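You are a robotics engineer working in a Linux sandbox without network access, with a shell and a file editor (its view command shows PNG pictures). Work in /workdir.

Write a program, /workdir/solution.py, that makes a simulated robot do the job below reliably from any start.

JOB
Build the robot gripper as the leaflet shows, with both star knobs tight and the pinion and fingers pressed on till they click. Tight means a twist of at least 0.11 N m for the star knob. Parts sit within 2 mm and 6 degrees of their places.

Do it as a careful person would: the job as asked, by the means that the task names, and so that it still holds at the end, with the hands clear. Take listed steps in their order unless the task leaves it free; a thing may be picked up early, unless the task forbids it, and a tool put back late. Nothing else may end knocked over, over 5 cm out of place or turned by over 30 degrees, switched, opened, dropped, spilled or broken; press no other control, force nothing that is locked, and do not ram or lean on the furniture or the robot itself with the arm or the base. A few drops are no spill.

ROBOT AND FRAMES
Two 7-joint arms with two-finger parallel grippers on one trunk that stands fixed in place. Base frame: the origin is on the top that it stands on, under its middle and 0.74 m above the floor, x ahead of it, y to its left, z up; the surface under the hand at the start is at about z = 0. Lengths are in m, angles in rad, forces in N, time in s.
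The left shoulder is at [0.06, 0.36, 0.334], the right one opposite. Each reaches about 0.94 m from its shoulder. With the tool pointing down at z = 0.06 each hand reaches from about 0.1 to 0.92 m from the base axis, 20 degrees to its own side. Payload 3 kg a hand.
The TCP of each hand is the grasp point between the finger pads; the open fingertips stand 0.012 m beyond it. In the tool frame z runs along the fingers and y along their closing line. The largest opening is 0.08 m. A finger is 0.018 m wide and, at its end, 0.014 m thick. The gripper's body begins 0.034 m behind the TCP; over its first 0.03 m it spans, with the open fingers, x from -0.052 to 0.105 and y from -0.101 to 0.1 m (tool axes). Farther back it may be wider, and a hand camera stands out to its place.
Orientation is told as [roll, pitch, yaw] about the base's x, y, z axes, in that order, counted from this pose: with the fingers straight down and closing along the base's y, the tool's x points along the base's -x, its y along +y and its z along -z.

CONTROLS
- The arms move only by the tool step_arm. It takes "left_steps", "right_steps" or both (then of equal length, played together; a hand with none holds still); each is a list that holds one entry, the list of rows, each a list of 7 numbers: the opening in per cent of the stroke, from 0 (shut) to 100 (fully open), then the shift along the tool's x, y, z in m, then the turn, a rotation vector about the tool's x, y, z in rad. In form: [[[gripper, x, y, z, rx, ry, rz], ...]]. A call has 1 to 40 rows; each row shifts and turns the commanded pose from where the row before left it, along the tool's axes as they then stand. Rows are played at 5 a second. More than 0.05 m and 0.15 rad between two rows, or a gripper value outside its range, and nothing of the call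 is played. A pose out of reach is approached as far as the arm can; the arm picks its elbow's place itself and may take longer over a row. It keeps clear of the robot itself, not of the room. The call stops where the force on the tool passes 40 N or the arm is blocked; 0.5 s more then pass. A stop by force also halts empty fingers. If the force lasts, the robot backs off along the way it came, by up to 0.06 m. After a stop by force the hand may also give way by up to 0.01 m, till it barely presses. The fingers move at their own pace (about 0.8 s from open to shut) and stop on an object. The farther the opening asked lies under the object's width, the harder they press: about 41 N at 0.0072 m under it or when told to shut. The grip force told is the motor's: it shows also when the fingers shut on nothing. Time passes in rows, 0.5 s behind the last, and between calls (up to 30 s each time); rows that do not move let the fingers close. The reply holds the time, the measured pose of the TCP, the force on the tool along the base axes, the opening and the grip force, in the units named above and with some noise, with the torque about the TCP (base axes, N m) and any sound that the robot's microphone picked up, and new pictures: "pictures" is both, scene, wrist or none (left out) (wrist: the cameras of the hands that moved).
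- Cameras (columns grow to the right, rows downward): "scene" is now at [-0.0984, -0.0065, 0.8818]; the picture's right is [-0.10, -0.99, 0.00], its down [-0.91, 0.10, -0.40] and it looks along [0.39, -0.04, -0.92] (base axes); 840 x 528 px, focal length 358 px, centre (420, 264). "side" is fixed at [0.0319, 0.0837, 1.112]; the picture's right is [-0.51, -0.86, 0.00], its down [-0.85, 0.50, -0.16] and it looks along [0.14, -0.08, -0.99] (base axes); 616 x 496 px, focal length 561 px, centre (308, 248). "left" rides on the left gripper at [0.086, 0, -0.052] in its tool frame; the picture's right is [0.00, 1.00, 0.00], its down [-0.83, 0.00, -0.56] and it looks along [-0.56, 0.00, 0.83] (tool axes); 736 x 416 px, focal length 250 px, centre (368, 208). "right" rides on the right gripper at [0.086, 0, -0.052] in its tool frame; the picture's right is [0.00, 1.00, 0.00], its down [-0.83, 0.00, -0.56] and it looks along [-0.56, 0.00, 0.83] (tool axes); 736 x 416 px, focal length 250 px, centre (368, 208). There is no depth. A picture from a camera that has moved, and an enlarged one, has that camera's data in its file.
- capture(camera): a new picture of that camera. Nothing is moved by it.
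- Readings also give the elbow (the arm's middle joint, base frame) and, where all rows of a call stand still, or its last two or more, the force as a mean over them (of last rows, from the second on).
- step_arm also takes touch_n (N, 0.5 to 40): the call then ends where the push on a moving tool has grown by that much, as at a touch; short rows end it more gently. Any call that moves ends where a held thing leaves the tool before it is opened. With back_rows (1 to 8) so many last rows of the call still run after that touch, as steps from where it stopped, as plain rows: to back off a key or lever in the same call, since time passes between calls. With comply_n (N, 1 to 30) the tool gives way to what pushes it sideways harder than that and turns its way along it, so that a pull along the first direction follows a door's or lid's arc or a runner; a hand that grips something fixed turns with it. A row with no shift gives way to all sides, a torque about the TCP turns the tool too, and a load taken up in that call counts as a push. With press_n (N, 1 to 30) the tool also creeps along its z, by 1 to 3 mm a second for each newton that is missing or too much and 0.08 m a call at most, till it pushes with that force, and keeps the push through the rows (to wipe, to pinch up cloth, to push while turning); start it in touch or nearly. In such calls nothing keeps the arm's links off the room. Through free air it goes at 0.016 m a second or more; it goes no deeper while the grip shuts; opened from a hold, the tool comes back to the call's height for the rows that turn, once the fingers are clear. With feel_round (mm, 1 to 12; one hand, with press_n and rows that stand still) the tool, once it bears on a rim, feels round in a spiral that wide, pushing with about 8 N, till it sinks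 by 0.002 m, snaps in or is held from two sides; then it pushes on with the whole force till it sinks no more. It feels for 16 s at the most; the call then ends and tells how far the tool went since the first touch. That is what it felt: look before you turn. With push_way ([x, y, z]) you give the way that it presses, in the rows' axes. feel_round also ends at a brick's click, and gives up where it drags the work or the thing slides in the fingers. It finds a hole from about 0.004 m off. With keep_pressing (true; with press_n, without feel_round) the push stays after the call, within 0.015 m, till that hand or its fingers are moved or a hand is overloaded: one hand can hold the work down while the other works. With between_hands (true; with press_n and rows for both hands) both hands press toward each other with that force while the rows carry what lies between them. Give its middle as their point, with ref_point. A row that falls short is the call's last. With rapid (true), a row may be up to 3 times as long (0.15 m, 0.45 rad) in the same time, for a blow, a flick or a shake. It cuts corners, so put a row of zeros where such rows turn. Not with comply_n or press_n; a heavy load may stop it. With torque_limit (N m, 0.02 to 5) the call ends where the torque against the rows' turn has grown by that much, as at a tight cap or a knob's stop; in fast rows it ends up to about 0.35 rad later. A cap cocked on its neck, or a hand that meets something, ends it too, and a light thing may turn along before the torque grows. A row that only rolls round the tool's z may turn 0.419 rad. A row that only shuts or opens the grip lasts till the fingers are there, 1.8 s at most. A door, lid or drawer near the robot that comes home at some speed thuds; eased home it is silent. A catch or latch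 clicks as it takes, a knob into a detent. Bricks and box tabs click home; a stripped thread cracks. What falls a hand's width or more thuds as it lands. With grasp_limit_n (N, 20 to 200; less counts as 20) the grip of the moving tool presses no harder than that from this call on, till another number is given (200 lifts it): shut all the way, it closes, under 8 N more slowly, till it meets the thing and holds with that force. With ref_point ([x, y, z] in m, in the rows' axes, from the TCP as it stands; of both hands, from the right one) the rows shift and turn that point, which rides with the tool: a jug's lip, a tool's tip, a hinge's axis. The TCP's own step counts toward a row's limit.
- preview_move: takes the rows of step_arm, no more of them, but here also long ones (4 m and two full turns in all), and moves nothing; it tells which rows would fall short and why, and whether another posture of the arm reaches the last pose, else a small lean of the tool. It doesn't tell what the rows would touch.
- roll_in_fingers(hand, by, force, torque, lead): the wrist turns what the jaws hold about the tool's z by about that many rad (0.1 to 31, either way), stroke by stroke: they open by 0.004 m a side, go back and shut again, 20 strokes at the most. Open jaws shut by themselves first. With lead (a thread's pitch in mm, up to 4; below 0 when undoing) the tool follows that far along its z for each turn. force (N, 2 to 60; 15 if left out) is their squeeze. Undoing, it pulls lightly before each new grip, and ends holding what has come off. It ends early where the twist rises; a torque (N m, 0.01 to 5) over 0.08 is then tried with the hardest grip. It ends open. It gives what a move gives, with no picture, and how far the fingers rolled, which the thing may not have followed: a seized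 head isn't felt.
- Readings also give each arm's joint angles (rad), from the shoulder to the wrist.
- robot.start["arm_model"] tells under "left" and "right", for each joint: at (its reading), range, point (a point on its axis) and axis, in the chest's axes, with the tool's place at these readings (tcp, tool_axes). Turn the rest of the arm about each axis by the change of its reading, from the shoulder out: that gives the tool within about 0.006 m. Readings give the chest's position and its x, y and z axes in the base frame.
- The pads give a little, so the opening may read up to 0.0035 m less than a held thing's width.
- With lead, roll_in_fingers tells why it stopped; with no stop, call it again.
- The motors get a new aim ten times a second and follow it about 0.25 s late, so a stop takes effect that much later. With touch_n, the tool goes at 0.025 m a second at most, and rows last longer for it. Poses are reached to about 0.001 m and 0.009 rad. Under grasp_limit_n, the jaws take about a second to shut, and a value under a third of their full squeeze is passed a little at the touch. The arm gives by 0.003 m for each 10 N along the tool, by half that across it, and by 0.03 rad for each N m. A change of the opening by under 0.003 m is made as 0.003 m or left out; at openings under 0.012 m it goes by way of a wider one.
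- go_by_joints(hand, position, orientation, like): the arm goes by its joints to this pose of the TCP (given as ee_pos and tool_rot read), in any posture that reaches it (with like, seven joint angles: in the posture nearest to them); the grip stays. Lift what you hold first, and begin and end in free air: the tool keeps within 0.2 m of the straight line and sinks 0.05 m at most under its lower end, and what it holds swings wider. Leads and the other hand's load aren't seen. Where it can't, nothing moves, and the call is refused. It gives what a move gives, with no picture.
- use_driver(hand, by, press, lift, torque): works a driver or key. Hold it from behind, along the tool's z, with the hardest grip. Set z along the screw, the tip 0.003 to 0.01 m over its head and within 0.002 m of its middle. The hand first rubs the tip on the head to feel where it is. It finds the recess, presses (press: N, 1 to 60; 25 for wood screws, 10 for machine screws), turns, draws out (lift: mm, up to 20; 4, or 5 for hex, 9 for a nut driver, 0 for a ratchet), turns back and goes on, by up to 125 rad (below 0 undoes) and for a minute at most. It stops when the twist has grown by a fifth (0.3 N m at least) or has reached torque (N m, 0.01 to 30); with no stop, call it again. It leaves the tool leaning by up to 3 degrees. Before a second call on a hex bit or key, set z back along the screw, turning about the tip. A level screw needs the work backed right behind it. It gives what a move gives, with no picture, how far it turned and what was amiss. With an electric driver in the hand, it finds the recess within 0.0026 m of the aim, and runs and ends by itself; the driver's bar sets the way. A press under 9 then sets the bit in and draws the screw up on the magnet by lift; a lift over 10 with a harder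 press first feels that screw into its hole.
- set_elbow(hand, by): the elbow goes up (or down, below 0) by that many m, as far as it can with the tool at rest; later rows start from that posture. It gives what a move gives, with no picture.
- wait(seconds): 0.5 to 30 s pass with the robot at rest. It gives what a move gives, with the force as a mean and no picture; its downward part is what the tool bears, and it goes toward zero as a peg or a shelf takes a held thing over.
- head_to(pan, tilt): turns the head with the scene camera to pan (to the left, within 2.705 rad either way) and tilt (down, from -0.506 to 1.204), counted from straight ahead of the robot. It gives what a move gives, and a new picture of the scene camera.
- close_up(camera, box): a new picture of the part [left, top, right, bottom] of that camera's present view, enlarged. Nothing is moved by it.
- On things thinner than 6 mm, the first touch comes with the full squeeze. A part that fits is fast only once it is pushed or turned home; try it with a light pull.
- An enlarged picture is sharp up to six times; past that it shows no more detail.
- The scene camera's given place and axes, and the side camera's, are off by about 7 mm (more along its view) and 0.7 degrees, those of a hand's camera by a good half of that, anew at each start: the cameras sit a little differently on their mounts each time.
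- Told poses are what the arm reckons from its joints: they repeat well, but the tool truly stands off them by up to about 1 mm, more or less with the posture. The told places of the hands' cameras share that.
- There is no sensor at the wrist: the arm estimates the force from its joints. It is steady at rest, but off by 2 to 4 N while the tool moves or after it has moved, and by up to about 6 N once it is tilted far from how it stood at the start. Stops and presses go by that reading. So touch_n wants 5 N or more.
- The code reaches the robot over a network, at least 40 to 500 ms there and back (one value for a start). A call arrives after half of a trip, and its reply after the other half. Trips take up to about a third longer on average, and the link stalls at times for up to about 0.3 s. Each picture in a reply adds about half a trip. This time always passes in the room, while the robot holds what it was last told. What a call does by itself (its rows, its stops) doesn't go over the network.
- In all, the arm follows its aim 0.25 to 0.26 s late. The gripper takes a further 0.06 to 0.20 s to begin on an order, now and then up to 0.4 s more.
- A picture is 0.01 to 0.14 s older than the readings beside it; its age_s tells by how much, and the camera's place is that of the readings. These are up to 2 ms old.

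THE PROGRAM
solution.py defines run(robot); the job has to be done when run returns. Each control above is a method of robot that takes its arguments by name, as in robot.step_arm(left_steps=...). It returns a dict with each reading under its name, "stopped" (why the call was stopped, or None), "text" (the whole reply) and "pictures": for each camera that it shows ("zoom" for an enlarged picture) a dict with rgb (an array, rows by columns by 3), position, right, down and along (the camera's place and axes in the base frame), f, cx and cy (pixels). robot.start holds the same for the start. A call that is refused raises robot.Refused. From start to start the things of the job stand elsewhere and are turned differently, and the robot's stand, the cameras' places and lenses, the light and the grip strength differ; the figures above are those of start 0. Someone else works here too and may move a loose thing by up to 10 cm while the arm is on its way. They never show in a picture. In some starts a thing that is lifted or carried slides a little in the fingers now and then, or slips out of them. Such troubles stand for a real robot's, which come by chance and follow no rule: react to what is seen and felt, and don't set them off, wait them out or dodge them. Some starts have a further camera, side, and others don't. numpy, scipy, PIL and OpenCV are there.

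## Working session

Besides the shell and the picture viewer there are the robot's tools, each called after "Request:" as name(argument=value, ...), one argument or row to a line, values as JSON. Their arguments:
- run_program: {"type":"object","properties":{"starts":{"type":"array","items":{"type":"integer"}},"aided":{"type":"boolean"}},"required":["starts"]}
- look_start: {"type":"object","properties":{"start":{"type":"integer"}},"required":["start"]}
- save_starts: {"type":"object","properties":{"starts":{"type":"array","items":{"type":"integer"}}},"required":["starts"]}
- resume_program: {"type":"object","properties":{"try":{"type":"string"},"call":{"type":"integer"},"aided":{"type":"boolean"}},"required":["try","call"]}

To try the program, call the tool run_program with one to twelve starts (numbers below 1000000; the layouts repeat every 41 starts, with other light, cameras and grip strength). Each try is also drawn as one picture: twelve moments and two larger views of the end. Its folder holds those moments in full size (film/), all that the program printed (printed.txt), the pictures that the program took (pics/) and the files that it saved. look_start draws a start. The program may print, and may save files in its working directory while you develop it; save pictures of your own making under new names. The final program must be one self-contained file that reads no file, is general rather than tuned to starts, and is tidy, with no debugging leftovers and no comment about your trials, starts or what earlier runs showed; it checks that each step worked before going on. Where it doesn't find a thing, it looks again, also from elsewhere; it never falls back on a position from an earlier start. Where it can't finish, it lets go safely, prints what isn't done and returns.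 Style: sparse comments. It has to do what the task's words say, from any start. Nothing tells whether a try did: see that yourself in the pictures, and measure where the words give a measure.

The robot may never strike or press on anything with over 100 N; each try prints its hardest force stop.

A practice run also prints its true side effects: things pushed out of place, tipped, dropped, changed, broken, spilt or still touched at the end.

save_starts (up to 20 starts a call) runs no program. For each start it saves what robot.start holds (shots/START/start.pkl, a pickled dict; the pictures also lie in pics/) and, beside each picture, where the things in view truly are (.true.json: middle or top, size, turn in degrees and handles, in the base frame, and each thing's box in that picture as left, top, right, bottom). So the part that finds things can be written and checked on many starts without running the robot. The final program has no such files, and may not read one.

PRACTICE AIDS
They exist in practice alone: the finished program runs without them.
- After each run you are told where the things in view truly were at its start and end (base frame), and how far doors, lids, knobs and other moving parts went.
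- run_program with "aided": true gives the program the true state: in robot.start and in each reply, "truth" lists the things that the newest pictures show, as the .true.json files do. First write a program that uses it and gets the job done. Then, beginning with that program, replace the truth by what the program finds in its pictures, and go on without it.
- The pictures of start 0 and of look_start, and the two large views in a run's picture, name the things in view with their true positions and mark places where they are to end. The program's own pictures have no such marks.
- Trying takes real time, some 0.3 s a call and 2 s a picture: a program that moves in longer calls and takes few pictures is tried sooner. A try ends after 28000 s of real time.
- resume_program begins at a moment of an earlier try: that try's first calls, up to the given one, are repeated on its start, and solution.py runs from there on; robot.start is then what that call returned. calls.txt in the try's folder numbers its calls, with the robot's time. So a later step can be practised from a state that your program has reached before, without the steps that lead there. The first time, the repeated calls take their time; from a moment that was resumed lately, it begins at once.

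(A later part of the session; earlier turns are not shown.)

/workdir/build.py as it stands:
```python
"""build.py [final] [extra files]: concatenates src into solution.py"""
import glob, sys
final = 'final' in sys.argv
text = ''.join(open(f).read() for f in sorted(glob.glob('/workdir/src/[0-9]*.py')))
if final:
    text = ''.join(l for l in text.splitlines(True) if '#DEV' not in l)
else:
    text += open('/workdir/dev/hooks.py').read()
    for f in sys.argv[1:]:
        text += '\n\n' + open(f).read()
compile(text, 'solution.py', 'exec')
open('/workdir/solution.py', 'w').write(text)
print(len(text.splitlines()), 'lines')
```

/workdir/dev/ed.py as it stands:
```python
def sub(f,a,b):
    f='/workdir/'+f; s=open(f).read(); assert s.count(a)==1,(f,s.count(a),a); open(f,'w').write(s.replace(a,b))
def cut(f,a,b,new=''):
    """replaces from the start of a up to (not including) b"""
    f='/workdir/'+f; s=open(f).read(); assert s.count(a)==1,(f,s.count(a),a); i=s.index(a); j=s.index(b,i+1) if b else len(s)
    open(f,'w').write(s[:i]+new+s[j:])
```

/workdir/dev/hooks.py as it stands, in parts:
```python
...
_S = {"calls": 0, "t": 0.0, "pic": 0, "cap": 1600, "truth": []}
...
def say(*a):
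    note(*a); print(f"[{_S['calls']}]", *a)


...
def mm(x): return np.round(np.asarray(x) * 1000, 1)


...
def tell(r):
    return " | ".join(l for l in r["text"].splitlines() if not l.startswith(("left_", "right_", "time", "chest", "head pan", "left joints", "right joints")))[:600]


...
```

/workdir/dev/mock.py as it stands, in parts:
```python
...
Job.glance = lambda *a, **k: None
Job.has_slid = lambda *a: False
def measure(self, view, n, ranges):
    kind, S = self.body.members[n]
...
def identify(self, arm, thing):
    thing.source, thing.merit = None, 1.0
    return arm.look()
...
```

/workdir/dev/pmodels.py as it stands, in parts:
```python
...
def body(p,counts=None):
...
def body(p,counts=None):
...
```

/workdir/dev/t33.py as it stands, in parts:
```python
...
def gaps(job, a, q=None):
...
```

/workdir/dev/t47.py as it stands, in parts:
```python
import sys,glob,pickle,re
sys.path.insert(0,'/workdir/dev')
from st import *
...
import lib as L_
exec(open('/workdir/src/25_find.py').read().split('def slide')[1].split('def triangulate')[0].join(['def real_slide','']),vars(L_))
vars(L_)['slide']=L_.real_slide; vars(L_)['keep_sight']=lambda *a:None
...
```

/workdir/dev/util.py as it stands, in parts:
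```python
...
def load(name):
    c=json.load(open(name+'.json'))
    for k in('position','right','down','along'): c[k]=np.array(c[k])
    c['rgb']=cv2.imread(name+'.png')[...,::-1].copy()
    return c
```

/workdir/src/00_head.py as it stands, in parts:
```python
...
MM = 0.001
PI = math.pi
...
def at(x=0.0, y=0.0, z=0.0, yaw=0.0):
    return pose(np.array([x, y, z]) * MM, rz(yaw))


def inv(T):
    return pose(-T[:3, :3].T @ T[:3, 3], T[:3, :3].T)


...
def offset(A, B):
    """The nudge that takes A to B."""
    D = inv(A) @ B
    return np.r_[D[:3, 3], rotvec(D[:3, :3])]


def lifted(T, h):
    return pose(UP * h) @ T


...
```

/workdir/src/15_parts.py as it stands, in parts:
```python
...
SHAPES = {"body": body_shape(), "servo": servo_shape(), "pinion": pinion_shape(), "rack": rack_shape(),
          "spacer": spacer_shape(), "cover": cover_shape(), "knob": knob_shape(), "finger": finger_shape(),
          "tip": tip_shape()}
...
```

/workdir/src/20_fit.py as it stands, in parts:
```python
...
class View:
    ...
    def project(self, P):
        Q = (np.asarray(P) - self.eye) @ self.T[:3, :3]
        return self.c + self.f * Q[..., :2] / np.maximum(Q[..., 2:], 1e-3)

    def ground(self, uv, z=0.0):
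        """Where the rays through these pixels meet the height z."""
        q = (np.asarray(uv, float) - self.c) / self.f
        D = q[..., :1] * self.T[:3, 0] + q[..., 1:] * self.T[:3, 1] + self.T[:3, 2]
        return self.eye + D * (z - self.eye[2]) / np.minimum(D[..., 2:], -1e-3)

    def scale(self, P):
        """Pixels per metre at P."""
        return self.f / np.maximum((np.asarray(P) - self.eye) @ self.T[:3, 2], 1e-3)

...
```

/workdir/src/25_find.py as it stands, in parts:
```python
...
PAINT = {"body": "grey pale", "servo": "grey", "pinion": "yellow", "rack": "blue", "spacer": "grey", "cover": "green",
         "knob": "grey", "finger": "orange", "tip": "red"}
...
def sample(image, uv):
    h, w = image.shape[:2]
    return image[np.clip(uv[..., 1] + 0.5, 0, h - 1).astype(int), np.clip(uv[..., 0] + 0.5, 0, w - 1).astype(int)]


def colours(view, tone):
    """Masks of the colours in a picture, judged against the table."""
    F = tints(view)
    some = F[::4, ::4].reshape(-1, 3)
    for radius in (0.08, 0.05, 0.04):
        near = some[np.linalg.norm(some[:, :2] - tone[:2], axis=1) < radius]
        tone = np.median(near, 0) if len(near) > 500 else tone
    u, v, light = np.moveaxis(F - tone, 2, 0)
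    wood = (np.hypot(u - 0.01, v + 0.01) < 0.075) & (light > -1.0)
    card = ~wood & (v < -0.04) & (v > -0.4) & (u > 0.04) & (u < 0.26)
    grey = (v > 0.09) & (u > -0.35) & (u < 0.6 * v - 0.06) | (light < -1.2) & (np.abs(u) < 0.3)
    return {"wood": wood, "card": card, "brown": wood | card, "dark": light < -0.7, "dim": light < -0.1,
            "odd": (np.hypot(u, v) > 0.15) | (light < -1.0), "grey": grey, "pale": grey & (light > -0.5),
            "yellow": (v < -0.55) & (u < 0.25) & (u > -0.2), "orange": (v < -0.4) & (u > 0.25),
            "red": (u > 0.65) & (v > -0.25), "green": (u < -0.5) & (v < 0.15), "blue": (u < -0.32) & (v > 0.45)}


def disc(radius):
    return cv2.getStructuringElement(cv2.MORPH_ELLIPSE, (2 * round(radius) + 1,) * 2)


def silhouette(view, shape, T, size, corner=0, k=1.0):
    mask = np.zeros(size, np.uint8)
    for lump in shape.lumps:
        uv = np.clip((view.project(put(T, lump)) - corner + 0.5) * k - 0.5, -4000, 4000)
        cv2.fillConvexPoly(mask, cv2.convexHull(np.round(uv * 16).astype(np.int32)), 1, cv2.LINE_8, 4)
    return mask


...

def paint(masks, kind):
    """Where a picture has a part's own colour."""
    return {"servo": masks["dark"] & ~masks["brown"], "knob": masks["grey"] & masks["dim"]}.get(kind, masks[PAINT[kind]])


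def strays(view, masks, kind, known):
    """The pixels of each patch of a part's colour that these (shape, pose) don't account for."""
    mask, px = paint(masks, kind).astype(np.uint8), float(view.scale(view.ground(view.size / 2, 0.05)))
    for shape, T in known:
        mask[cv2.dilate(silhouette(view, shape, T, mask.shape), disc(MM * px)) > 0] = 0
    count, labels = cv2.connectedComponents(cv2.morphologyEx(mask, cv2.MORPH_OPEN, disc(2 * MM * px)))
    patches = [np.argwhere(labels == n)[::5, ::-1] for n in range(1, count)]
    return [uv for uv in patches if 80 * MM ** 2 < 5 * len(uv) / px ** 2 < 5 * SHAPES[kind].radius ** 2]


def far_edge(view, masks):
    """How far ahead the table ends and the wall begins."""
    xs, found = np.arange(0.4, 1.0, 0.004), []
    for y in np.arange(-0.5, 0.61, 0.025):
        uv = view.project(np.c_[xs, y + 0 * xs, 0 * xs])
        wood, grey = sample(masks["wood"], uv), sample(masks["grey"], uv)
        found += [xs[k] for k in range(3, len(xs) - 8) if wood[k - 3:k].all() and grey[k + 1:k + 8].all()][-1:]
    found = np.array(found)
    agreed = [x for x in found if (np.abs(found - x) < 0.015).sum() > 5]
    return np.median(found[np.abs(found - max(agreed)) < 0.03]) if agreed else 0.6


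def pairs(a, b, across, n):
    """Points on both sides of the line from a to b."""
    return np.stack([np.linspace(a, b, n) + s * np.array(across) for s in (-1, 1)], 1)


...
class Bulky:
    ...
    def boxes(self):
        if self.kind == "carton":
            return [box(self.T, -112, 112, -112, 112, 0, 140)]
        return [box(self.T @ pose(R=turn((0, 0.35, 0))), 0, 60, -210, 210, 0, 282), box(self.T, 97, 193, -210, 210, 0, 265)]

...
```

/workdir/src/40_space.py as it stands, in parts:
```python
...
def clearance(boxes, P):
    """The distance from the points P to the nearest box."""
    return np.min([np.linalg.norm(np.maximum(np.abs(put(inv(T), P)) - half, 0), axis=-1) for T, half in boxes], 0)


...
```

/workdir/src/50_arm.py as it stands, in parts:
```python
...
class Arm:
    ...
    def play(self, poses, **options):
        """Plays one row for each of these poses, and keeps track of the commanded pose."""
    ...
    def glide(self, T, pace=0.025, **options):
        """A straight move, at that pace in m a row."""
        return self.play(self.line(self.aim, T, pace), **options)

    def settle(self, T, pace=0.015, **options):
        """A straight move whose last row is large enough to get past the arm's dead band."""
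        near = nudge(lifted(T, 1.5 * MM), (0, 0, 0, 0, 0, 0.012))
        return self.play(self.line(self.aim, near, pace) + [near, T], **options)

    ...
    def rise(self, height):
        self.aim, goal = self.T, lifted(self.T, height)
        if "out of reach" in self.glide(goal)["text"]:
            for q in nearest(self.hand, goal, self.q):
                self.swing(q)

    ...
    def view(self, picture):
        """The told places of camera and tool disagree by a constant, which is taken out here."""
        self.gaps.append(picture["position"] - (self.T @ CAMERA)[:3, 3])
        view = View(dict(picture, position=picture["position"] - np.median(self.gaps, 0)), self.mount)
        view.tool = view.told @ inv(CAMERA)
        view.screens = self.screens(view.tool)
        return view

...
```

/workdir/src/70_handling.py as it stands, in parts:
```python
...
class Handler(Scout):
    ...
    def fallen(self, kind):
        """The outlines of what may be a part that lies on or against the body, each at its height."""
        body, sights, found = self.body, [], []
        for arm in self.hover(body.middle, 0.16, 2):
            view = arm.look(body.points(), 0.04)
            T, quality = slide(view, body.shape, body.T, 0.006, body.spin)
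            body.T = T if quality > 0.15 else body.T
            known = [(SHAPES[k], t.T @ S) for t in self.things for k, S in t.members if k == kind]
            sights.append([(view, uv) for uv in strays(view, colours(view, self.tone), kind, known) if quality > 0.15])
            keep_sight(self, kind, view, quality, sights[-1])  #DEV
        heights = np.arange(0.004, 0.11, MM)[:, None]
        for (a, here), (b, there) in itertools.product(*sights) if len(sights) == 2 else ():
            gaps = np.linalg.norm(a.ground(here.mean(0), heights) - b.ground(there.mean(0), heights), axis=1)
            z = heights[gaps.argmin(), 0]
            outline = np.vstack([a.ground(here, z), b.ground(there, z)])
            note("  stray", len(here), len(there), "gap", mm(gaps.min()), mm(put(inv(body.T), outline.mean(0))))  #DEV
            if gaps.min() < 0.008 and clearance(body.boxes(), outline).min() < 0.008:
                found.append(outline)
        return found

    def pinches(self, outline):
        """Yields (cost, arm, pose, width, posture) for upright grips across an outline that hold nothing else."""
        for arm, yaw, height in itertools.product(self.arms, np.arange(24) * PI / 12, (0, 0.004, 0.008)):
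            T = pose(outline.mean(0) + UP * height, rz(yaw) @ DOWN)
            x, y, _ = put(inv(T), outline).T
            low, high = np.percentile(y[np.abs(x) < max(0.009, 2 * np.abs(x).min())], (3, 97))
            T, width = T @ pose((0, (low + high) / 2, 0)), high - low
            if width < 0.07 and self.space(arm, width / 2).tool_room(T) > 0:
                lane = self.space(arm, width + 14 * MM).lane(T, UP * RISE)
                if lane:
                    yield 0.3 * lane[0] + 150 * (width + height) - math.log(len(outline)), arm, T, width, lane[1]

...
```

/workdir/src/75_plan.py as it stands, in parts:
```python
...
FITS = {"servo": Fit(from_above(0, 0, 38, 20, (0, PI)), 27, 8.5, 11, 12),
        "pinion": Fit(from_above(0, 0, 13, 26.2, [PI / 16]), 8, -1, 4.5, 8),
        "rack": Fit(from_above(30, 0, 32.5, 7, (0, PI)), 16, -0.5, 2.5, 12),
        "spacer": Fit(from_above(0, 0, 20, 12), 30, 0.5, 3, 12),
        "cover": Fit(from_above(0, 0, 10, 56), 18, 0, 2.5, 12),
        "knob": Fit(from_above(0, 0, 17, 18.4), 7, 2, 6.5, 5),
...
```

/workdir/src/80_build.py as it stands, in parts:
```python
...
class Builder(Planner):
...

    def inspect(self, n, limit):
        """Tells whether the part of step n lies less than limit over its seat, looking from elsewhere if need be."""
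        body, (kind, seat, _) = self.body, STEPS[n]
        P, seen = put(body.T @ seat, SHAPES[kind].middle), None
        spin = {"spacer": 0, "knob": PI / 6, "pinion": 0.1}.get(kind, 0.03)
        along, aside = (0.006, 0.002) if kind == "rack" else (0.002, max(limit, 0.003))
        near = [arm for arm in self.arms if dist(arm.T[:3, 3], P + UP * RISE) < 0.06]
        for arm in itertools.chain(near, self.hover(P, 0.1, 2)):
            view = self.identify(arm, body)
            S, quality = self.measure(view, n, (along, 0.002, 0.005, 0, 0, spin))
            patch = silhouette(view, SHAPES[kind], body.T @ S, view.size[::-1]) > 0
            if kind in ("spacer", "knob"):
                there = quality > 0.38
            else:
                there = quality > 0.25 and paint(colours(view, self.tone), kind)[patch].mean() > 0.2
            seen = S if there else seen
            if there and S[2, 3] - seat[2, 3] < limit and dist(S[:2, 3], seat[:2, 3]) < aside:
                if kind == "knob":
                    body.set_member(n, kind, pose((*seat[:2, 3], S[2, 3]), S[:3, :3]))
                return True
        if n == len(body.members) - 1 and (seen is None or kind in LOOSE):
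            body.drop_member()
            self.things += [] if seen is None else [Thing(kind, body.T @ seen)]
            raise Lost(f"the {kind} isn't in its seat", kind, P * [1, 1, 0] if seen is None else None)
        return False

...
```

View /workdir/v/a.png

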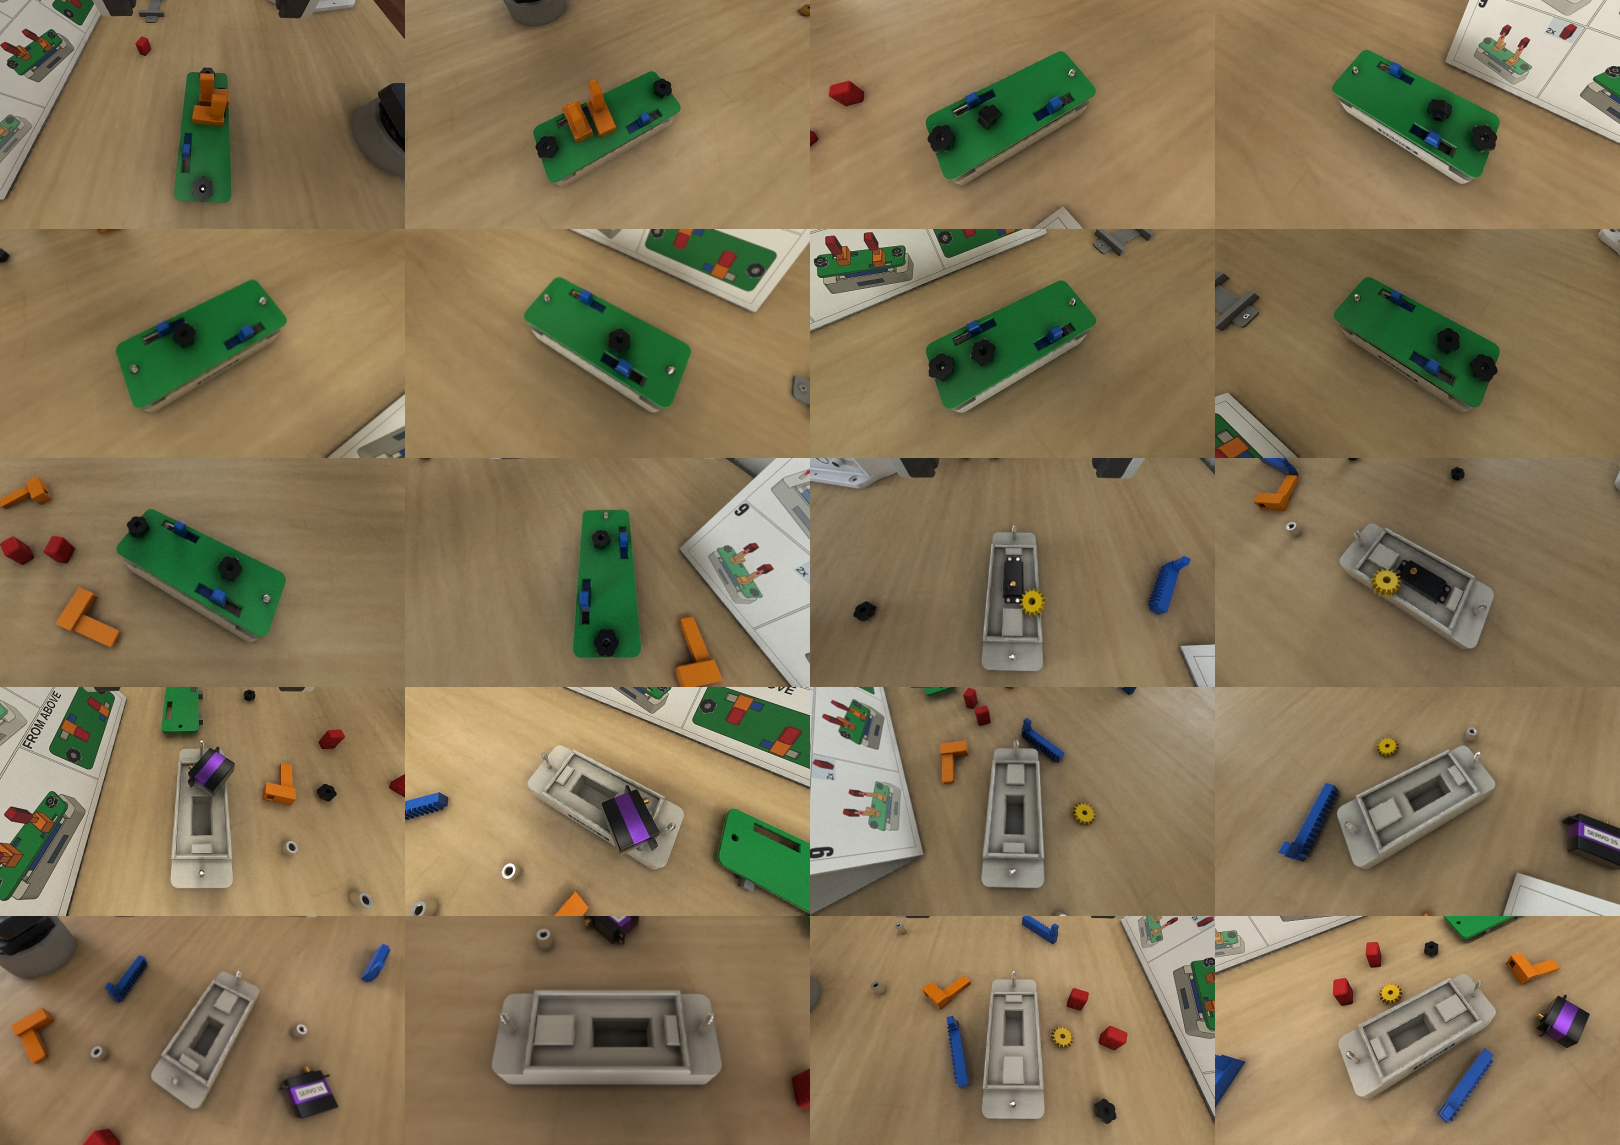

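```bash
cd /workdir; cat > /tmp/e1.py <<'EOF'
import sys; sys.path.insert(0,'/workdir/dev')
from ed import *
sub('src/25_find.py','''"blue": (u < -0.32) & (v > 0.45)}''','''"blue": (u < -0.32) & (v > 0.45),
            "purple": (u > 0.1) & (v > 0.8)}''')
cut('src/25_find.py','def paint(masks','def pairs(','''def paint(masks, kind):
    """Where a picture has a part's own colour."""
    dark = {"servo": masks["dark"] & ~masks["brown"] | masks["purple"], "knob": masks["grey"] & masks["dim"]}
    return dark.get(kind, masks[PAINT[kind]])


def strays(view, masks, kind, known):
    """The pixels of each patch of a part's colour that these (shape, pose) don't account for."""
    mask, px = paint(masks, kind).astype(np.uint8), float(view.scale(view.ground(view.size / 2, 0.05)))
    mask = cv2.morphologyEx(mask, cv2.MORPH_CLOSE, disc(MM * px))
    for shape, T in known:
        mask[cv2.dilate(silhouette(view, shape, T, mask.shape), disc(MM * px)) > 0] = 0
    count, labels = cv2.connectedComponents(cv2.morphologyEx(mask, cv2.MORPH_OPEN, disc(2 * MM * px)))
    patches = [np.argwhere(labels == n)[::5, ::-1] for n in range(1, count)]
    return [uv for uv in patches if 80 * MM ** 2 < 5 * len(uv) / px ** 2 < 5 * SHAPES[kind].radius ** 2
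            and (kind != "servo" or sample(masks["purple"], uv).mean() > 0.03)]


def far_edge(view, masks):
    """How far ahead the table ends and the wall begins."""
    xs, found = np.arange(0.4, 1.0, 0.004), []
    for y in np.arange(-0.5, 0.61, 0.025):
        uv = view.project(np.c_[xs, y + 0 * xs, 0 * xs])
        wood, grey = sample(masks["wood"], uv), sample(masks["grey"], uv)
        found += [xs[k] for k in range(3, len(xs) - 8) if wood[k - 3:k].all() and grey[k + 1:k + 8].all()][-1:]
    found = np.array(found)
    agreed = [x for x in found if (np.abs(found - x) < 0.015).sum() > 5]
    return np.median(found[np.abs(found - max(agreed)) < 0.03]) if agreed else 0.6


''')
sub('src/70_handling.py','if gaps.min() < 0.008 and clearance(body.boxes(), outline).min() < 0.008:','if gaps.min() < 0.01 and z > 0.022 and clearance(body.boxes(), outline).min() < 0.025:')
sub('src/70_handling.py','a part that lies on or against the body','a part that lies on the body')
sub('src/70_handling.py','np.arange(24) * PI / 12, (0, 0.004, 0.008)):','np.arange(24) * PI / 12, np.arange(6) * 0.003):')
EOF
python /tmp/e1.py; python dev/t47.py 2>&1 | cut -c1-250;  lg(){ awk -v a=$2 -v b=$3 '{n=substr($1,2)+0} n>=a && n<=b' runs/$1/log.txt | grep -v "stops so far: [0-9]*, the hardest at [0-9]* N$" | cut -c1-170; }; grep -n "pinion" runs/032_start58/log.txt | cut -c1-150 | head -50; cat /tmp/mock1.txt
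```

```text
032_start55 finger [(array([ 8.2, -2.8, 82.2]), 0), (array([30.4, -9.2, 83.2]), 0)] [(array([ 6.1, -5.3, 71.2]), 84)]
032_start56 knob [(array([25.3,  1. , 63.2]), 90), (array([64.3, -0.9, 59.2]), 0)] [(array([25.6,  2.4, 68.2]), 140)]
032_start59 knob [(array([-18.1,   4.5,  60.5]), 0)] [(array([-17.7,   3.9,  66.5]), 164)]
032_start59 knob [(array([64.3, -0.4, 59.8]), 0), (array([31.2,  5. , 59.8]), 0)] [(array([31.3,  4.9, 64.8]), 48)]
032_start61 knob [(array([64.7, -1.3, 60.1]), 0), (array([-27.8,  -5.1,  60.1]), 0)] [(array([-27.9,  -5. ,  65.1]), 144)]
032_start70 pinion [(array([16.9, 22.1, 38.7]), 155)] [(array([17.7, 20.8, 36.7]), 32)]
032_start60 servo [(array([33.9, -8.5, 47. ]), 91)] [(array([27.8, -9.3, 51. ]), 192)]
032_start61 servo [] []
032_start72 servo [] []
032_start57 servo [] []
14:[9 t9]   seen pinion 0.55 [0.166 0.041 0.004] up [-0. -0.  1.] -162
25:[12 t9]   seen pinion 0.6 [0.166 0.041 0.004] up [-0. -0.  1.] -162
185:[131 t242] ## fitting a pinion
188:[134 t245] identify pinion left [np.float64(0.26), np.float64(0.81)] [13.3 -1.3 -0.1] up [0. 0. 1.] z -0.1
192:[138 t251]   shut pinion 0.0252 0.72 [ 0.3 -0.7  0.   0.   0.  -3.4] hold [ 0.  -0.6  0.7 -2.   0.5 -0.1]
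197:[143 t258]   held pinion 0.73 0.75 0.0 [-0.3  0.   0.2 -1.1 -0.8 -0.8] w 0.0252
202:[146 t263]   in pinion 0 0 [ 0.2 -0.2  5.7 -1.6 -1.5 -4. ] [-1.8 -2.3 -0.1]
206:[148 t266]   in pinion 1.2 0 [-1.   0.3  6.1 -1.6 -1.5  5. ] [-0.8  0.2  0.5]
210:[150 t270]   in pinion -1.2 0 [ 1.1 -0.3  6.2  4.3  4.8 -4. ] [-2.6  0.5  1.3]
214:[152 t274]   in pinion 0 1.2 [-0.4  1.3  5.8 -1.6 -1.5  4. ] [-0.5  0.  -0.4]
218:[154 t277]   in pinion 0 -1.2 [ 0.6 -1.7  6.8 -1.6 -1.5 -3. ] [-2.4  1.5 -0.2]
222:[156 t280]   in pinion 2.4 0 [-2.3  0.3  6.6  0.4 -1.1  4. ] [-0.5  1.1 -0.2]
226:[158 t284]   in pinion -2.4 0 [ 2.2  0.5  6.8  0.4 -1.1 -4. ] [-1.4 -0.9 -0.4]
227:[158 t284] TROUBLE Trouble("the pinion doesn't go in") 
232:[163 t294]   put pinion [0.2 0.7 0.9 3.8 0.9 1. ] height -0.9 [-2.1 -0.1  1.2]
236:[167 t297] identify pinion left [np.float64(0.89), np.float64(0.89)] [ 0.6 -0.3  0. ] up [0. 0. 1.] z 0.0
240:[171 t303]   shut pinion 0.0252 0.75 [ 0.2 -0.2  0.   0.   0.  -2.7] hold [ 0.3 -0.4  0.5  1.4  2.4  0.2]
245:[176 t309]   held pinion 0.74 0.74 0.0 [ 0.1  0.  -0.1 -1.   0.  -0.6] w 0.0252
250:[179 t314]   in pinion 0 0 [0.2 0.2 5.1 3.4 2.8 2.2] [-1.  -0.2  0.2]
254:[181 t318]   in pinion 1.2 0 [-0.8 -0.1  5.3 -2.5 -3.5  0.2] [-0.7 -0.3 -0.5]
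258:[183 t322]   in pinion -1.2 0 [ 0.1  0.1  5.2  0.1 -0.9 -3.8] [-1.5 -0.9  0.3]
262:[185 t326]   in pinion 0 1.2 [ 1.   0.8  5.8  2.  -0.5 -3.8] [-1.2 -2.6  0.4]
266:[187 t331]   in pinion 0 -1.2 [-0.1 -0.9  5.1 -4.1  4.4  5.2] [-1.4 -1.3 -2. ]
270:[189 t334]   in pinion 2.4 0 [-1.8 -0.6  6.4  2.  -0.5  2.2] [-0.1 -3.   1.3]
274:[191 t338]   in pinion -2.4 0 [ 2.2  0.5  6.5  4.2 -1.1 -2.8] [-2.  -1.3 -1.1]
275:[191 t338] TROUBLE Trouble("the pinion doesn't go in") 
280:[196 t349]   put pinion [ 0.3  0.   0.9  0.1 -2.9 -1.2] height -0.9 [-2.4 -0.8 -0.5]
284:[200 t352] identify pinion left [np.float64(0.89), np.float64(0.89)] [-0.1 -0.  -0.1] up [0. 0. 1.] z -0.1
288:[204 t358]   shut pinion 0.0252 0.6 [ 1.3 -0.2  0.   0.   0.  -4.7] hold [ 1.5 -0.2 -0.5  4.7 -0.8 -0.2]
293:[209 t364]   held pinion 0.27 0.75 2.1 [ 1.1 -0.   1.7  0.3 -0.6  0.9] w 0.025
294:[209 t364] TROUBLE Trouble('the pinion slid in the jaws') 
300:[214 t374]   put pinion [ 0.2 -0.3 -4.7  0.6  3.3  1.1] height 4.7 [-1.7 -0.8  0.9]
304:[218 t378] identify pinion left [np.float64(0.88), np.float64(0.88)] [ 0.4  1.2 -0. ] up [0. 0. 1.] z -0.0
308:[222 t384]   shut pinion 0.0252 0.74 [ 0.   0.   0.   0.   0.  -1.6] hold [ 0.3 -0.4 -0.   0.8  4.5 -3.5]
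313:[227 t390]   held pinion 0.36 0.72 1.2 [ 0.3 -0.   1.2 -0.3  1.5 -0.4] w 0.025
314:[227 t390] TROUBLE Trouble('the pinion slid in the jaws') 
320:[232 t401]   put pinion [-0.1 -0.  -1.1 -1.7  4.2  2.5] height 1.1 [ 0.1 -2.2 -0.3]
324:[236 t405] identify pinion left [np.float64(0.88), np.float64(0.88)] [0.2 0.2 0.1] up [0. 0. 1.] z 0.1
328:[240 t410]   shut pinion 0.0252 0.71 [ 0.1 -0.2  0.   0.   0.  -1.7] hold [ 0.2 -0.5 -0.4  0.2  1.8 -4.4]
333:[245 t417]   held pinion 0.3 0.75 1.7 [ 0.4 -0.   1.7 -0.9 -0.1  0. ] w 0.025
338:[248 t421]   in pinion 0 0 [-0.4  0.3  7.4  0.6 -0.2 -4.6] [-1.2 -1.7  1.4]
342:[250 t424]   in pinion 1.2 0 [-0.6 -0.4  7.1  0.6 -0.2  6.4] [-2.  -1.4  0.7]
346:[252 t429]   in pinion -1.2 0 [ 0.5  0.3  4.1  0.2  1.8 -2.6] [ 0.2 -0.2 -0.8]
349:[253 t431]   press pinion 14 54.6 [-3.2  2.8 14.3] 0.025
354:[257 t434]   member pinion 0.7 [  -0.3   -0.4    1.8    0.     0.  2355.6]
```

```bash
cd /workdir; for k in pinion finger tip servo knob rack spacer cover; do echo -n "$k: "; grep -h "  in $k" runs/03[012]*/log.txt | sed 's/\[ */[/g' | awk '{printf "%s%s ", ($5==0&&$6==0)?"|":"", $9}' | cut -c1-700; echo; done; lg(){ awk -v a=$2 -v b=$3 '{n=substr($1,2)+0} n>=a && n<=b' runs/$1/log.txt | grep -v "stops so far: [0-9]*, the hardest at [0-9]* N$" | cut -c1-200; }; lg 032_start58 145 147;  lg 032_start58 252 262; lg 032_start70 62 73;  cat /tmp/mock1.txt
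```

```text
pinion: |3. |2.3 |3.2 |2.9 |3. |5.1 7.1 6. 6.4 5.9 7. 7. |2.9 |2.8 |2.7 |2.4 |2.6 |2.4 |2.7 |5.4 5.5 6.5 6.2 6.1 7. 7.1 |2.4 |2.6 |4.9 6.3 5.1 4.9 5.3 6.3 5.7 |1.2 |2.9 |5.9 3. |6.3 6.1 6.7 5.7 3.2 |5.2 5.2 2.3 |6.4 5.5 2.1 |5.5 5.7 6.1 6.4 2.6 |5.1 4.6 1.3 |5.8 5.4 7. 2.8 |5.7 6.1 6.2 5.8 6.8 6.6 6.8 |5.1 5.3 5.2 5.8 5.1 6.4 6.5 |7.4 7.1 4.1 |5.5 5.7 4.9 2.7 |5.6 5.4 2.6 |6.7 5.4 7.5 7.3 5.8 2.2 |2.7 |5.3 5.5 4.8 2.2 

finger: |11.1 2. |10.9 1.9 |2. |11.6 2. |13.4 13.4 13.4 13.4 13.3 13.5 13.4 |13. 13.1 13. 13. 13.1 12.9 12.9 |13.1 13.3 13.1 13.1 13. 13.2 13.1 |13. 13.2 12.8 12.7 13. 13.2 13. |13.2 13.1 13.1 13.3 13.1 13. 13.1 |13.2 13.1 13. 13. 13.2 13. 12.9 |13.3 13.3 13. 13. 13. 13.2 13. |13.5 13.5 13.6 13.6 13.4 13.2 13.3 |11.6 1.6 |13.1 2.2 |1. |9.5 1.6 |10.5 1.8 |11.2 1.7 |11.2 1.9 |1.9 |9.9 1.4 |1.9 |11. 2.3 |12.5 11.3 13.1 11.4 11.7 2.3 |10.9 1.6 |11.8 1.9 |11.1 10.6 11.3 11.7 2. |11.6 11.1 11.3 11.3 1.8 |11.5 2. |12.6 1.8 |10.7 1.5 |10.5 10.2 11.5 10.6 1.4 |11.5 1.8 |11.4 1.7 |10.9 1.9 |12.6 2.2 |11.7 11.2 12.4 12.8 1.9 |11. 1.8 |2. |10.9 1.7 |1.1 |9.7 1.6 |2. |11.8 2.2 |15.4 15.5 15.4 15.5 15.6 15.6 15.6

tip: |23.2 1.4 |22.5 0.4 |0.9 |0.8 |23.4 1.4 |23.5 23.2 24. 23.5 1.4 |0.5 |23.4 0.5 |0.6 |22.5 22. 22.7 0.4 |21.2 21.3 21.8 21.7 -0.1 |22.1 21.7 22.2 -0. |-0.2 |1. |22.6 0.5 |-0.1 |23.3 21.8 23.3 23.8 1.2 |0.5 |1.1 |22.7 0.6 |1.6 |-0.1 |-0. |0. |1.2 |23.4 22.2 23.6 0.9 |22.5 0.6 |0.6 |22.9 23. 23. 24.1 22.4 23.7 0.7 |22.3 -0. |22.8 0.9 |0.9 |0.8 |22.9 0.8 |0.4 |0. |21.1 0.6 

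servo: |7.9 |7.8 |8.2 |7.7 |7.9 |8. |7.6 |23.2 8.4 |8.1 |8.5 |8.7 |7.9 |7.7 |7.3 |8.2 |8. |7.3 |8. |7. |9.1 |7.8 |8.1 |7.3 |8.1 |7.8 |7.9 |7.7 |7.5 |7.8 

knob: |4.8 |5.2 |5. |5.2 |5.5 |5. |5.7 |5.1 |4.4 |4.7 |5. |5.7 |4.8 |4. |5.5 |4.9 |5. |4.4 |5.2 |5.5 |4.8 |4.9 |4.8 |5.5 |5.2 |5.1 |5. |5.3 |5.2 |5.5 |4.9 |4.5 |5.3 |4.5 |5.3 |5. |4.6 |4.9 |5.7 |5.6 |5. |5.3 |5.2 |4.6 |4.3 |6. |5.2 |5.5 |5. 

rack: |16. 15.8 15.8 16.1 15.9 15.4 -0.4 |0.2 |-0.5 |-0.4 |-0.8 |-0.4 |-0.5 |-0.3 |-0.1 |0.3 |-0.1 |-0.3 |-0.2 |-0.1 |-0.7 |-0.3 |1.8 |17.2 17.1 -0.6 |-0. |16.7 0.3 |-0.3 |-0.2 |0.2 |-0.1 |-0.4 |-0.4 |0. |-0. |-0.1 |-0.5 |-0.3 |0.1 |0.1 |-0.2 |0.2 |-0.5 |-0.4 |-0.5 |0.3 |0.2 |0.1 |-0. |-0.4 |-0.2 |0.3 |0.1 |-0.1 |-0.4 |-0.7 |0. |0.1 |-0.3 |-0.3 |-0.4 |0.1 |-0. 

spacer: |0.7 |1.1 |0.1 |1.4 |0.7 |0.7 |1.1 |0.5 |0.6 |1.9 |0.9 |0.1 |0.2 |1.2 |25.9 0.6 |25.8 0.8 |0.9 |-0. |0.7 |-0.1 |27.5 0.8 |0.8 |0.7 |1.8 |1.1 |0.5 |0.6 |1.7 |2.1 |1.4 |20. 0.7 |1.1 |1. |1. |0.2 |0.6 |0.9 |28.3 0.6 |0.5 |25.8 1.2 |0.5 |27.3 3.1 19.1 2.8 |1. |0.8 |0.3 |0. |0.4 |1. |0.3 |1.3 |0.1 |0.8 |0.4 |0.5 |0.7 |1.5 

cover: |-0.4 |0.4 |0.5 |-0.4 |0.5 |-0.1 |-0.1 |0.3 |0.9 |0.3 |-0.1 |-0.3 |-0.3 |0.5 |0.3 |-0.4 |0.1 |0.1 |-0.2 |0.3 |1. |0.7 |0.4 |-0.2 |0.6 |0.3 |-0.2 |-0.1 

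[145 t260]    rows 3 miss [-0.  -0.1 -0.2  1.8 -1.2  4. ] F [-1.9 -1.4  0.2] w 0.0252
[146 t263]       > step_arm {'touch_n': 8} stopped in row 12 (left hand): the force on the tool changed by as much as was asked; the commanded pose now lies on the row's line, as far along as the tool
[146 t263]    rows 16 miss [-0.2 -0.2 -6.7  1.8 -1.2  4. ] F [-1.8 -2.3 -0.1] w 0.0252
[146 t263]   in pinion 0 0 [ 0.2 -0.2  5.7 -1.6 -1.5 -4. ] [-1.8 -2.3 -0.1]
[147 t264]    rows 3 miss [-0.   0.1  0.7  1.8 -1.1 -5. ] F [-1.1 -0.1 -0.8] w 0.0252
[252 t429]       > step_arm {'touch_n': 8} stopped in row 13 (left hand): the force on the tool changed by as much as was asked; the commanded pose now lies on the row's line, as far along as the tool
[252 t429]    rows 16 miss [ 0.6  0.2 -5.1 -0.5  1.7  2.6] F [ 0.2 -0.2 -0.8] w 0.025
[252 t429]   in pinion -1.2 0 [ 0.5  0.3  4.1  0.2  1.8 -2.6] [ 0.2 -0.2 -0.8]
[253 t431]       > step_arm {'press_n': 14} heard: snap
[253 t431]    rows 9 miss [0.1 0.2 1.4 0.  0.  0. ] F [-3.2  2.8 14.3] w 0.025
[253 t431]   press pinion 14 54.6 [-3.2  2.8 14.3] 0.025
[254 t432]    rows 1 miss [0.1 0.2 0.  0.  0.  0. ] F [-0.6 -1.7 -0.4] w 0.025
[255 t433]    rows 2 miss [0.1 0.1 0.1 0.  0.  0. ] F [-0.5 -1.6 -0.7] w 0.034
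[256 t434]    rows 3 miss [-0.3 -0.8  0.1 -0.  -2.   0. ] F [-2.5 -0.3 -2.2] w 0.034
[257 t434] identify body left [np.float64(0.7)] [ 0.3 -0.3  0.1] up [0. 0. 1.] z 0.2
[257 t434]   member pinion 0.7 [  -0.3   -0.4    1.8    0.     0.  2355.6]
[257 t434] ## fitting a rack
[258 t437]    rows 2 miss [-0.2 -0.2  0.   0.   0.   0. ] F [ 1.1 -1.1  0.6] w 0.0185
[259 t439]    swing left [-0.01 -0.21 -0.12 -2.51  0.01  2.06 -0.19] miss 0.013 0.9 
[260 t441]    swing left [ 0.7  -0.45  0.   -2.35  0.    1.4  -0.8 ] miss 0.021 0.7 
[261 t442]    swing right [-0.08 -0.1   0.06 -2.41 -0.04  2.05  0.9 ] miss 0.017 0.8 
[262 t444]    swing right [ 0.52  0.24  0.13 -2.47 -0.07  2.7   1.  ] miss 0.006 0.8 
[62 t153]   low 0.39 [ 0.1 -1.7  0.   0.   0.   3. ] joint [-0.2 -0.7 -0.2  0.   0.   4.5]
[63 t155]    rows 2 miss [-0.3 -0.1 -0.1 -3.  -1.   0.6] F [ 1.4  0.3 -0.3] w 0.019
[64 t155]   shut servo 0.019 0.37 [ -0.1  -1.1   0.    0.    0.  -30.8] hold [ -0.6  -0.4  -0.7  -2.5   4.  -24.2]
[65 t157]    rows 4 miss [-0.2  0.7 -0.6 -3.  -3.   0.6] F [ 0.9  0.  -0.9] w 0.019
[65 t157] drops [2, 8, 11]
[66 t158]    swing right [ 1.49  0.11 -0.82 -2.43 -2.52  3.34  0.24] miss 0.136 0.6 
[66 t158] REFUSED go_by_joints it found no way there; nothing moved
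[66 t158]    by rows [ 1.44  0.11 -0.74 -2.41 -2.64  3.34  0.38] [ 0.85  0.26 -0.01 -2.34 -1.56  2.94 -1.09]
[67 t161]    rows 10 miss [ 0.5 -0.4  0.5  1.4 -0.9 -0.4] F [-1.2 -0.9 -1. ] w 0.019
[67 t161] REFUSED go_by_joints it found no way there; nothing moved
[67 t161]    by rows [ 1.8   0.6  -0.98 -2.05 -2.41  3.42  0.09] [ 0.99  0.44 -0.08 -2.16 -1.37  2.94 -1.28]
[68 t164]    rows 10 miss [-0.1 -0.5 -0.2  1.6 -0.1  3.4] F [1. 0. 1.] w 0.019
[69 t166]    swing right [ 1.71  0.63 -0.65 -1.86 -2.3   3.34 -0.05] miss 0.011 0.6 
[69 t166] REFUSED go_by_joints it found no way there; nothing moved
[69 t166]    by rows [ 1.7   0.63 -0.64 -1.86 -2.3   3.33 -0.06] [ 0.98  0.51  0.04 -2.07 -1.38  2.93 -1.3 ]
[70 t169]    rows 10 miss [-0.6  0.3 -0.2 -3.7  2.6 -2. ] F [-1.1  0.3  1.3] w 0.019
[70 t169] REFUSED go_by_joints it found no way there; nothing moved
[70 t169]    by rows [ 1.77  0.88 -0.88 -1.7  -2.25  3.56  0.  ] [ 1.16  0.24 -0.1  -2.2  -0.8   2.87 -1.85]
[71 t172]    rows 10 miss [ 0.1 -0.   0.   0.5  8.6  0.3] F [-0.6  2.3  1.4] w 0.019
[71 t172] TROUBLE Trouble('the right arm finds no free way') 
[72 t172] REFUSED go_by_joints it found no way there; nothing moved
[72 t172]    by rows [ 1.72  0.65 -0.75 -1.57 -2.86  3.71  0.48] [ 1.29  0.76 -0.28 -1.46 -1.51  2.96  0.39]
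[73 t179]    rows 20 miss [ -0.7   1.6   0.7 -10.6  -5.2  -1.7] F [-0.9  1.2  1. ] w 0.019
[73 t179] REFUSED go_by_joints it found no way there; nothing moved
[73 t179]    by rows [ 1.61  1.33 -1.23 -0.75 -2.27  3.71  2.01] [ 1.31  1.07 -0.58 -0.99 -1.28  3.13  1.2 ]
```

```bash
cd /workdir; grep -l feel_round -r dev old runs/*/calls.txt 2>/dev/null | head; grep -h feel_round -r dev old | cut -c1-220 | head -8; cat /tmp/mock1.txt; cat dev/resume.py dev/x8.py; ls runs/032_start58/*.state | head -20 | xargs -n1 basename | tr '\n' ' '
```

```text
AttributeError: 'Blind' object has no attribute 'size'
AttributeError: 'Blind' object has no attribute 'size'
AttributeError: 'Blind' object has no attribute 'size'
L3 calls 422 t 755 short 3 cpu 47 | site [0.308 0.126] -1.1 5.6 | body [0.34 0.12] 8s | site [0.34 0.12] -1.57 1.30 | servo [0.38 0.32] 2s | knob [0.2 0. ] 3s | F [0.21 0.02] 8s | finger [ 0.22 -0.08] 6s | F [ 0.25 -0.06] 5s | tip [ 0.26 -0.08] 2s | OK
L6 calls 440 t 802 short 0 cpu 49 | site [ 0.349 -0.149] 1.94 5.6 | body [ 0.3 -0.12] 20s | site [ 0.3 -0.12] 2.09 2.70 | cover False [ 0.38 -0.32] 0s | finger [0.3 0.12] 5s | finger [0.47 0.17] 4s | F [0.3 0.11] 5s | F [0.3 0.11] 4s | OK
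L13 calls 432 t 777 short 0 cpu 32 | body [0.38 0.16] 6s | site [0.38 0.16] -1.57 0.71 | rack [ 0.34 -0.02] 3s | knob [ 0.3 -0.06] 2s | F [ 0.23 -0.16] 4s | F [ 0.19 -0.04] 6s | tip [ 0.36 -0.04] 3s | OK
L14 calls 433 t 777 short 0 cpu 52 | body [0.28 0.02] 6s | site [0.28 0.02] 2.09 5.6 | body [0.26 0. ] 12s | site [0.26 0.] 1.57 1.66 | rack [0.38 0.2 ] 3s | finger [0.36 0.2 ] 6s | F [ 0.2 -0.19] 5s | F [0.39 0.26] 6s | tip [ 0.36 -0.16] 3s | OK
L15 calls 425 t 754 short 0 cpu 66 | body [ 0.2 -0.12] 6s | site [ 0.2 -0.12] -1.57 5.6 | body [0.38 0.24] 24s | site [0.38 0.24] -2.09 1.26 | servo [0.2 0.1] 3s | rack [0.2 0.1] 3s | finger [ 0.43 -0.35] 7s | F [ 0.28 -0.09] 6s | F [ 0.2 -0.01] 6s | OK
L22 calls 404 t 721 short 0 cpu 34 | body [0.38 0.14] 6s | site [0.38 0.14] -2.09 2.10 | servo [0.44 0.34] 3s | F [0.22 0.01] 8s | F [ 0.24 -0.05] 6s | OK
L28 calls 483 t 886 short 2 cpu 89 | site [0.304 0.157] 1.27 5.6 | body False [0.3 0.16] 42s | servo [0.36 0.36] 2s | rack [0.46 0.3 ] 3s | body [0.32 0.06] 6s | !("the hands didn't get to the knob together") | finger [0.34 0.28] 4s | finger [ 0.3 -0.14] 5s | F [0.28 0.29] 4s | F [0.32 0.27] 4s | tip [ 0.22 -0.12] 2s | OK
Traceback (most recent call last):
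Traceback (most recent call last):
Traceback (most recent call last):
 File "/workdir/dev/mock.py", line 130, in <module>
 File "/workdir/dev/mock.py", line 130, in <module>
 File "/workdir/dev/mock.py", line 130, in <module>
 File "/workdir/src/80_build.py", line 140, in inspect
 File "/workdir/src/80_build.py", line 140, in inspect
 File "/workdir/src/80_build.py", line 140, in inspect
 File "/workdir/src/80_build.py", line 192, in fit
 File "/workdir/src/80_build.py", line 192, in fit
 File "/workdir/src/80_build.py", line 192, in fit
 File "/workdir/src/90_run.py", line 41, in persist
 File "/workdir/src/90_run.py", line 41, in persist
 File "/workdir/src/90_run.py", line 41, in persist
 File "/workdir/src/90_run.py", line 78, in run
 File "/workdir/src/90_run.py", line 78, in run
 File "/workdir/src/90_run.py", line 78, in run
 home = self.inspect(n, (8 if kind == "knob" else 2.2) * MM)
"""resume.py statefile [extra.py]: builds a solution that goes on from a checkpoint"""
import sys, base64, subprocess, os
f=sys.argv[1]; n=int(os.path.basename(f)[1:5])
open('/workdir/dev/xres.py','w').write(f'''import base64
STATE = pickle.loads(base64.b64decode({base64.b64encode(open(f,"rb").read())!r}))
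_S["calls"] = {n}
_run = run
def run(robot):
    robot.start = dict(STATE["now"], pictures={{}})
    _run(robot)
''')
subprocess.run(['python','/workdir/build.py','/workdir/dev/xres.py']+sys.argv[2:])
print('resume at call',n)
_S["cap"] = 3000
_tasks = resumed
def resumed(job, tasks): return _tasks(job, tasks)[:3]
c0000_kit.state c0065_servo.state c0131_pinion.state c0158_trouble.state c0191_trouble.state c0209_trouble.state c0227_trouble.state c0257_rack.state c0279_rack.state c0301_spacer.state c0320_spacer.state c0338_cover.state c0367_trouble.state c0421_knob.state c0441_knob.state c0513_knob.state c0537_knob.state c0608_finger.state c0660_trouble.state c0703_finger.state 
```

```bash
cd /workdir; cat > /tmp/e1.py <<'EOF'
import sys; sys.path.insert(0,'/workdir/dev')
from ed import *
sub('src/80_build.py','''            patch = silhouette(view, SHAPES[kind], body.T @ S, view.size[::-1]) > 0
            if kind in ("spacer", "knob"):
                there = quality > 0.38
            else:
                there = quality > 0.25 and paint(colours(view, self.tone), kind)[patch].mean() > 0.2
''','''            there = quality > 0.38 if kind in ("spacer", "knob") else quality > 0.25 and self.painted(view, kind, body.T @ S)
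''')
sub('src/80_build.py','''    def inspect(self, n, limit):''','''    def painted(self, view, kind, T):
        """Whether a picture has a part's colour where the part would be."""
        return paint(colours(view, self.tone), kind)[silhouette(view, SHAPES[kind], T, view.size[::-1]) > 0].mean() > 0.2

    def inspect(self, n, limit):''')
sub('dev/mock.py','Job.has_slid = lambda *a: False','Job.has_slid = lambda *a: False\nJob.painted = lambda *a: True')
EOF
python /tmp/e1.py; cat > dev/x10.py <<'EOF'
_S["cap"] = 3000
def _sink(self, arm, seat):
    kind = arm.load.kind
    fit, goal = FITS[kind], self.body.T @ seat @ inv(arm.hold)
    rng = np.random.default_rng(1)
    def where(): return mm(offset(goal, arm.T)[:3])
    for k in range(15):
        x, y = (0, 0) if k < 3 else rng.uniform(-0.8, 0.8, 2)
        aim = goal @ at(x, y)
        arm.settle(lifted(aim, (fit.meets + 2) * MM))
        arm.glide(lifted(aim, fit.lowest * MM), np.clip(fit.meets / 16, 0.7, 1.5) * MM, touch_n=fit.touch)
        first, t0, how, text = where(), _S["t"], "-", ""
        if arm.T[2, 3] - goal[2, 3] > fit.inside * MM:
            how = "WFC"[k % 3]
            if how == "W":
                ring = [arm.aim @ at(r * math.cos(a), r * math.sin(a)) for a, r in zip(np.arange(14) * PI / 3, np.linspace(0.7, 1.5, 14))]
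                text = tell(arm.play([arm.aim] * 2 + ring + [arm.aim] * 2, press_n=7))
            elif how == "F":
                text = tell(arm.play([arm.aim] * 2, press_n=9, feel_round=2))
            else:
                text = tell(arm.play([arm.aim] * 10, press_n=11, comply_n=2))
        say(kind, round(x, 1), round(y, 1), first, how, where(), "t", round(_S["t"] - t0), text[:260])
        arm.aim = arm.T
        arm.glide(lifted(arm.T, (fit.meets + 3) * MM + goal[2, 3] - arm.T[2, 3]), 0.003)
        if k % 3 == 2:
            before = self.body.T
            self.identify(arm, self.body) if False else None
    arm.rise(0.05); self.identify(arm, self.body); say("body moved", mm(offset(before, self.body.T)))
    raise SystemError("done")
Builder.sink = _sink
EOF
python dev/resume.py runs/032_start58/c0131_pinion.state dev/x10.py; head -3 runs/032_start58/calls.txt; ls runs/032_start58 | grep -v "^[sc][0-9]" | head
```

```text
2544 lines
resume at call 131
1 1.2 s step_arm
2 2.4 s step_arm
3 4.5 s go_by_joints
calls.txt
film
film.png
log.txt
pics
printed.txt
solution.py
```

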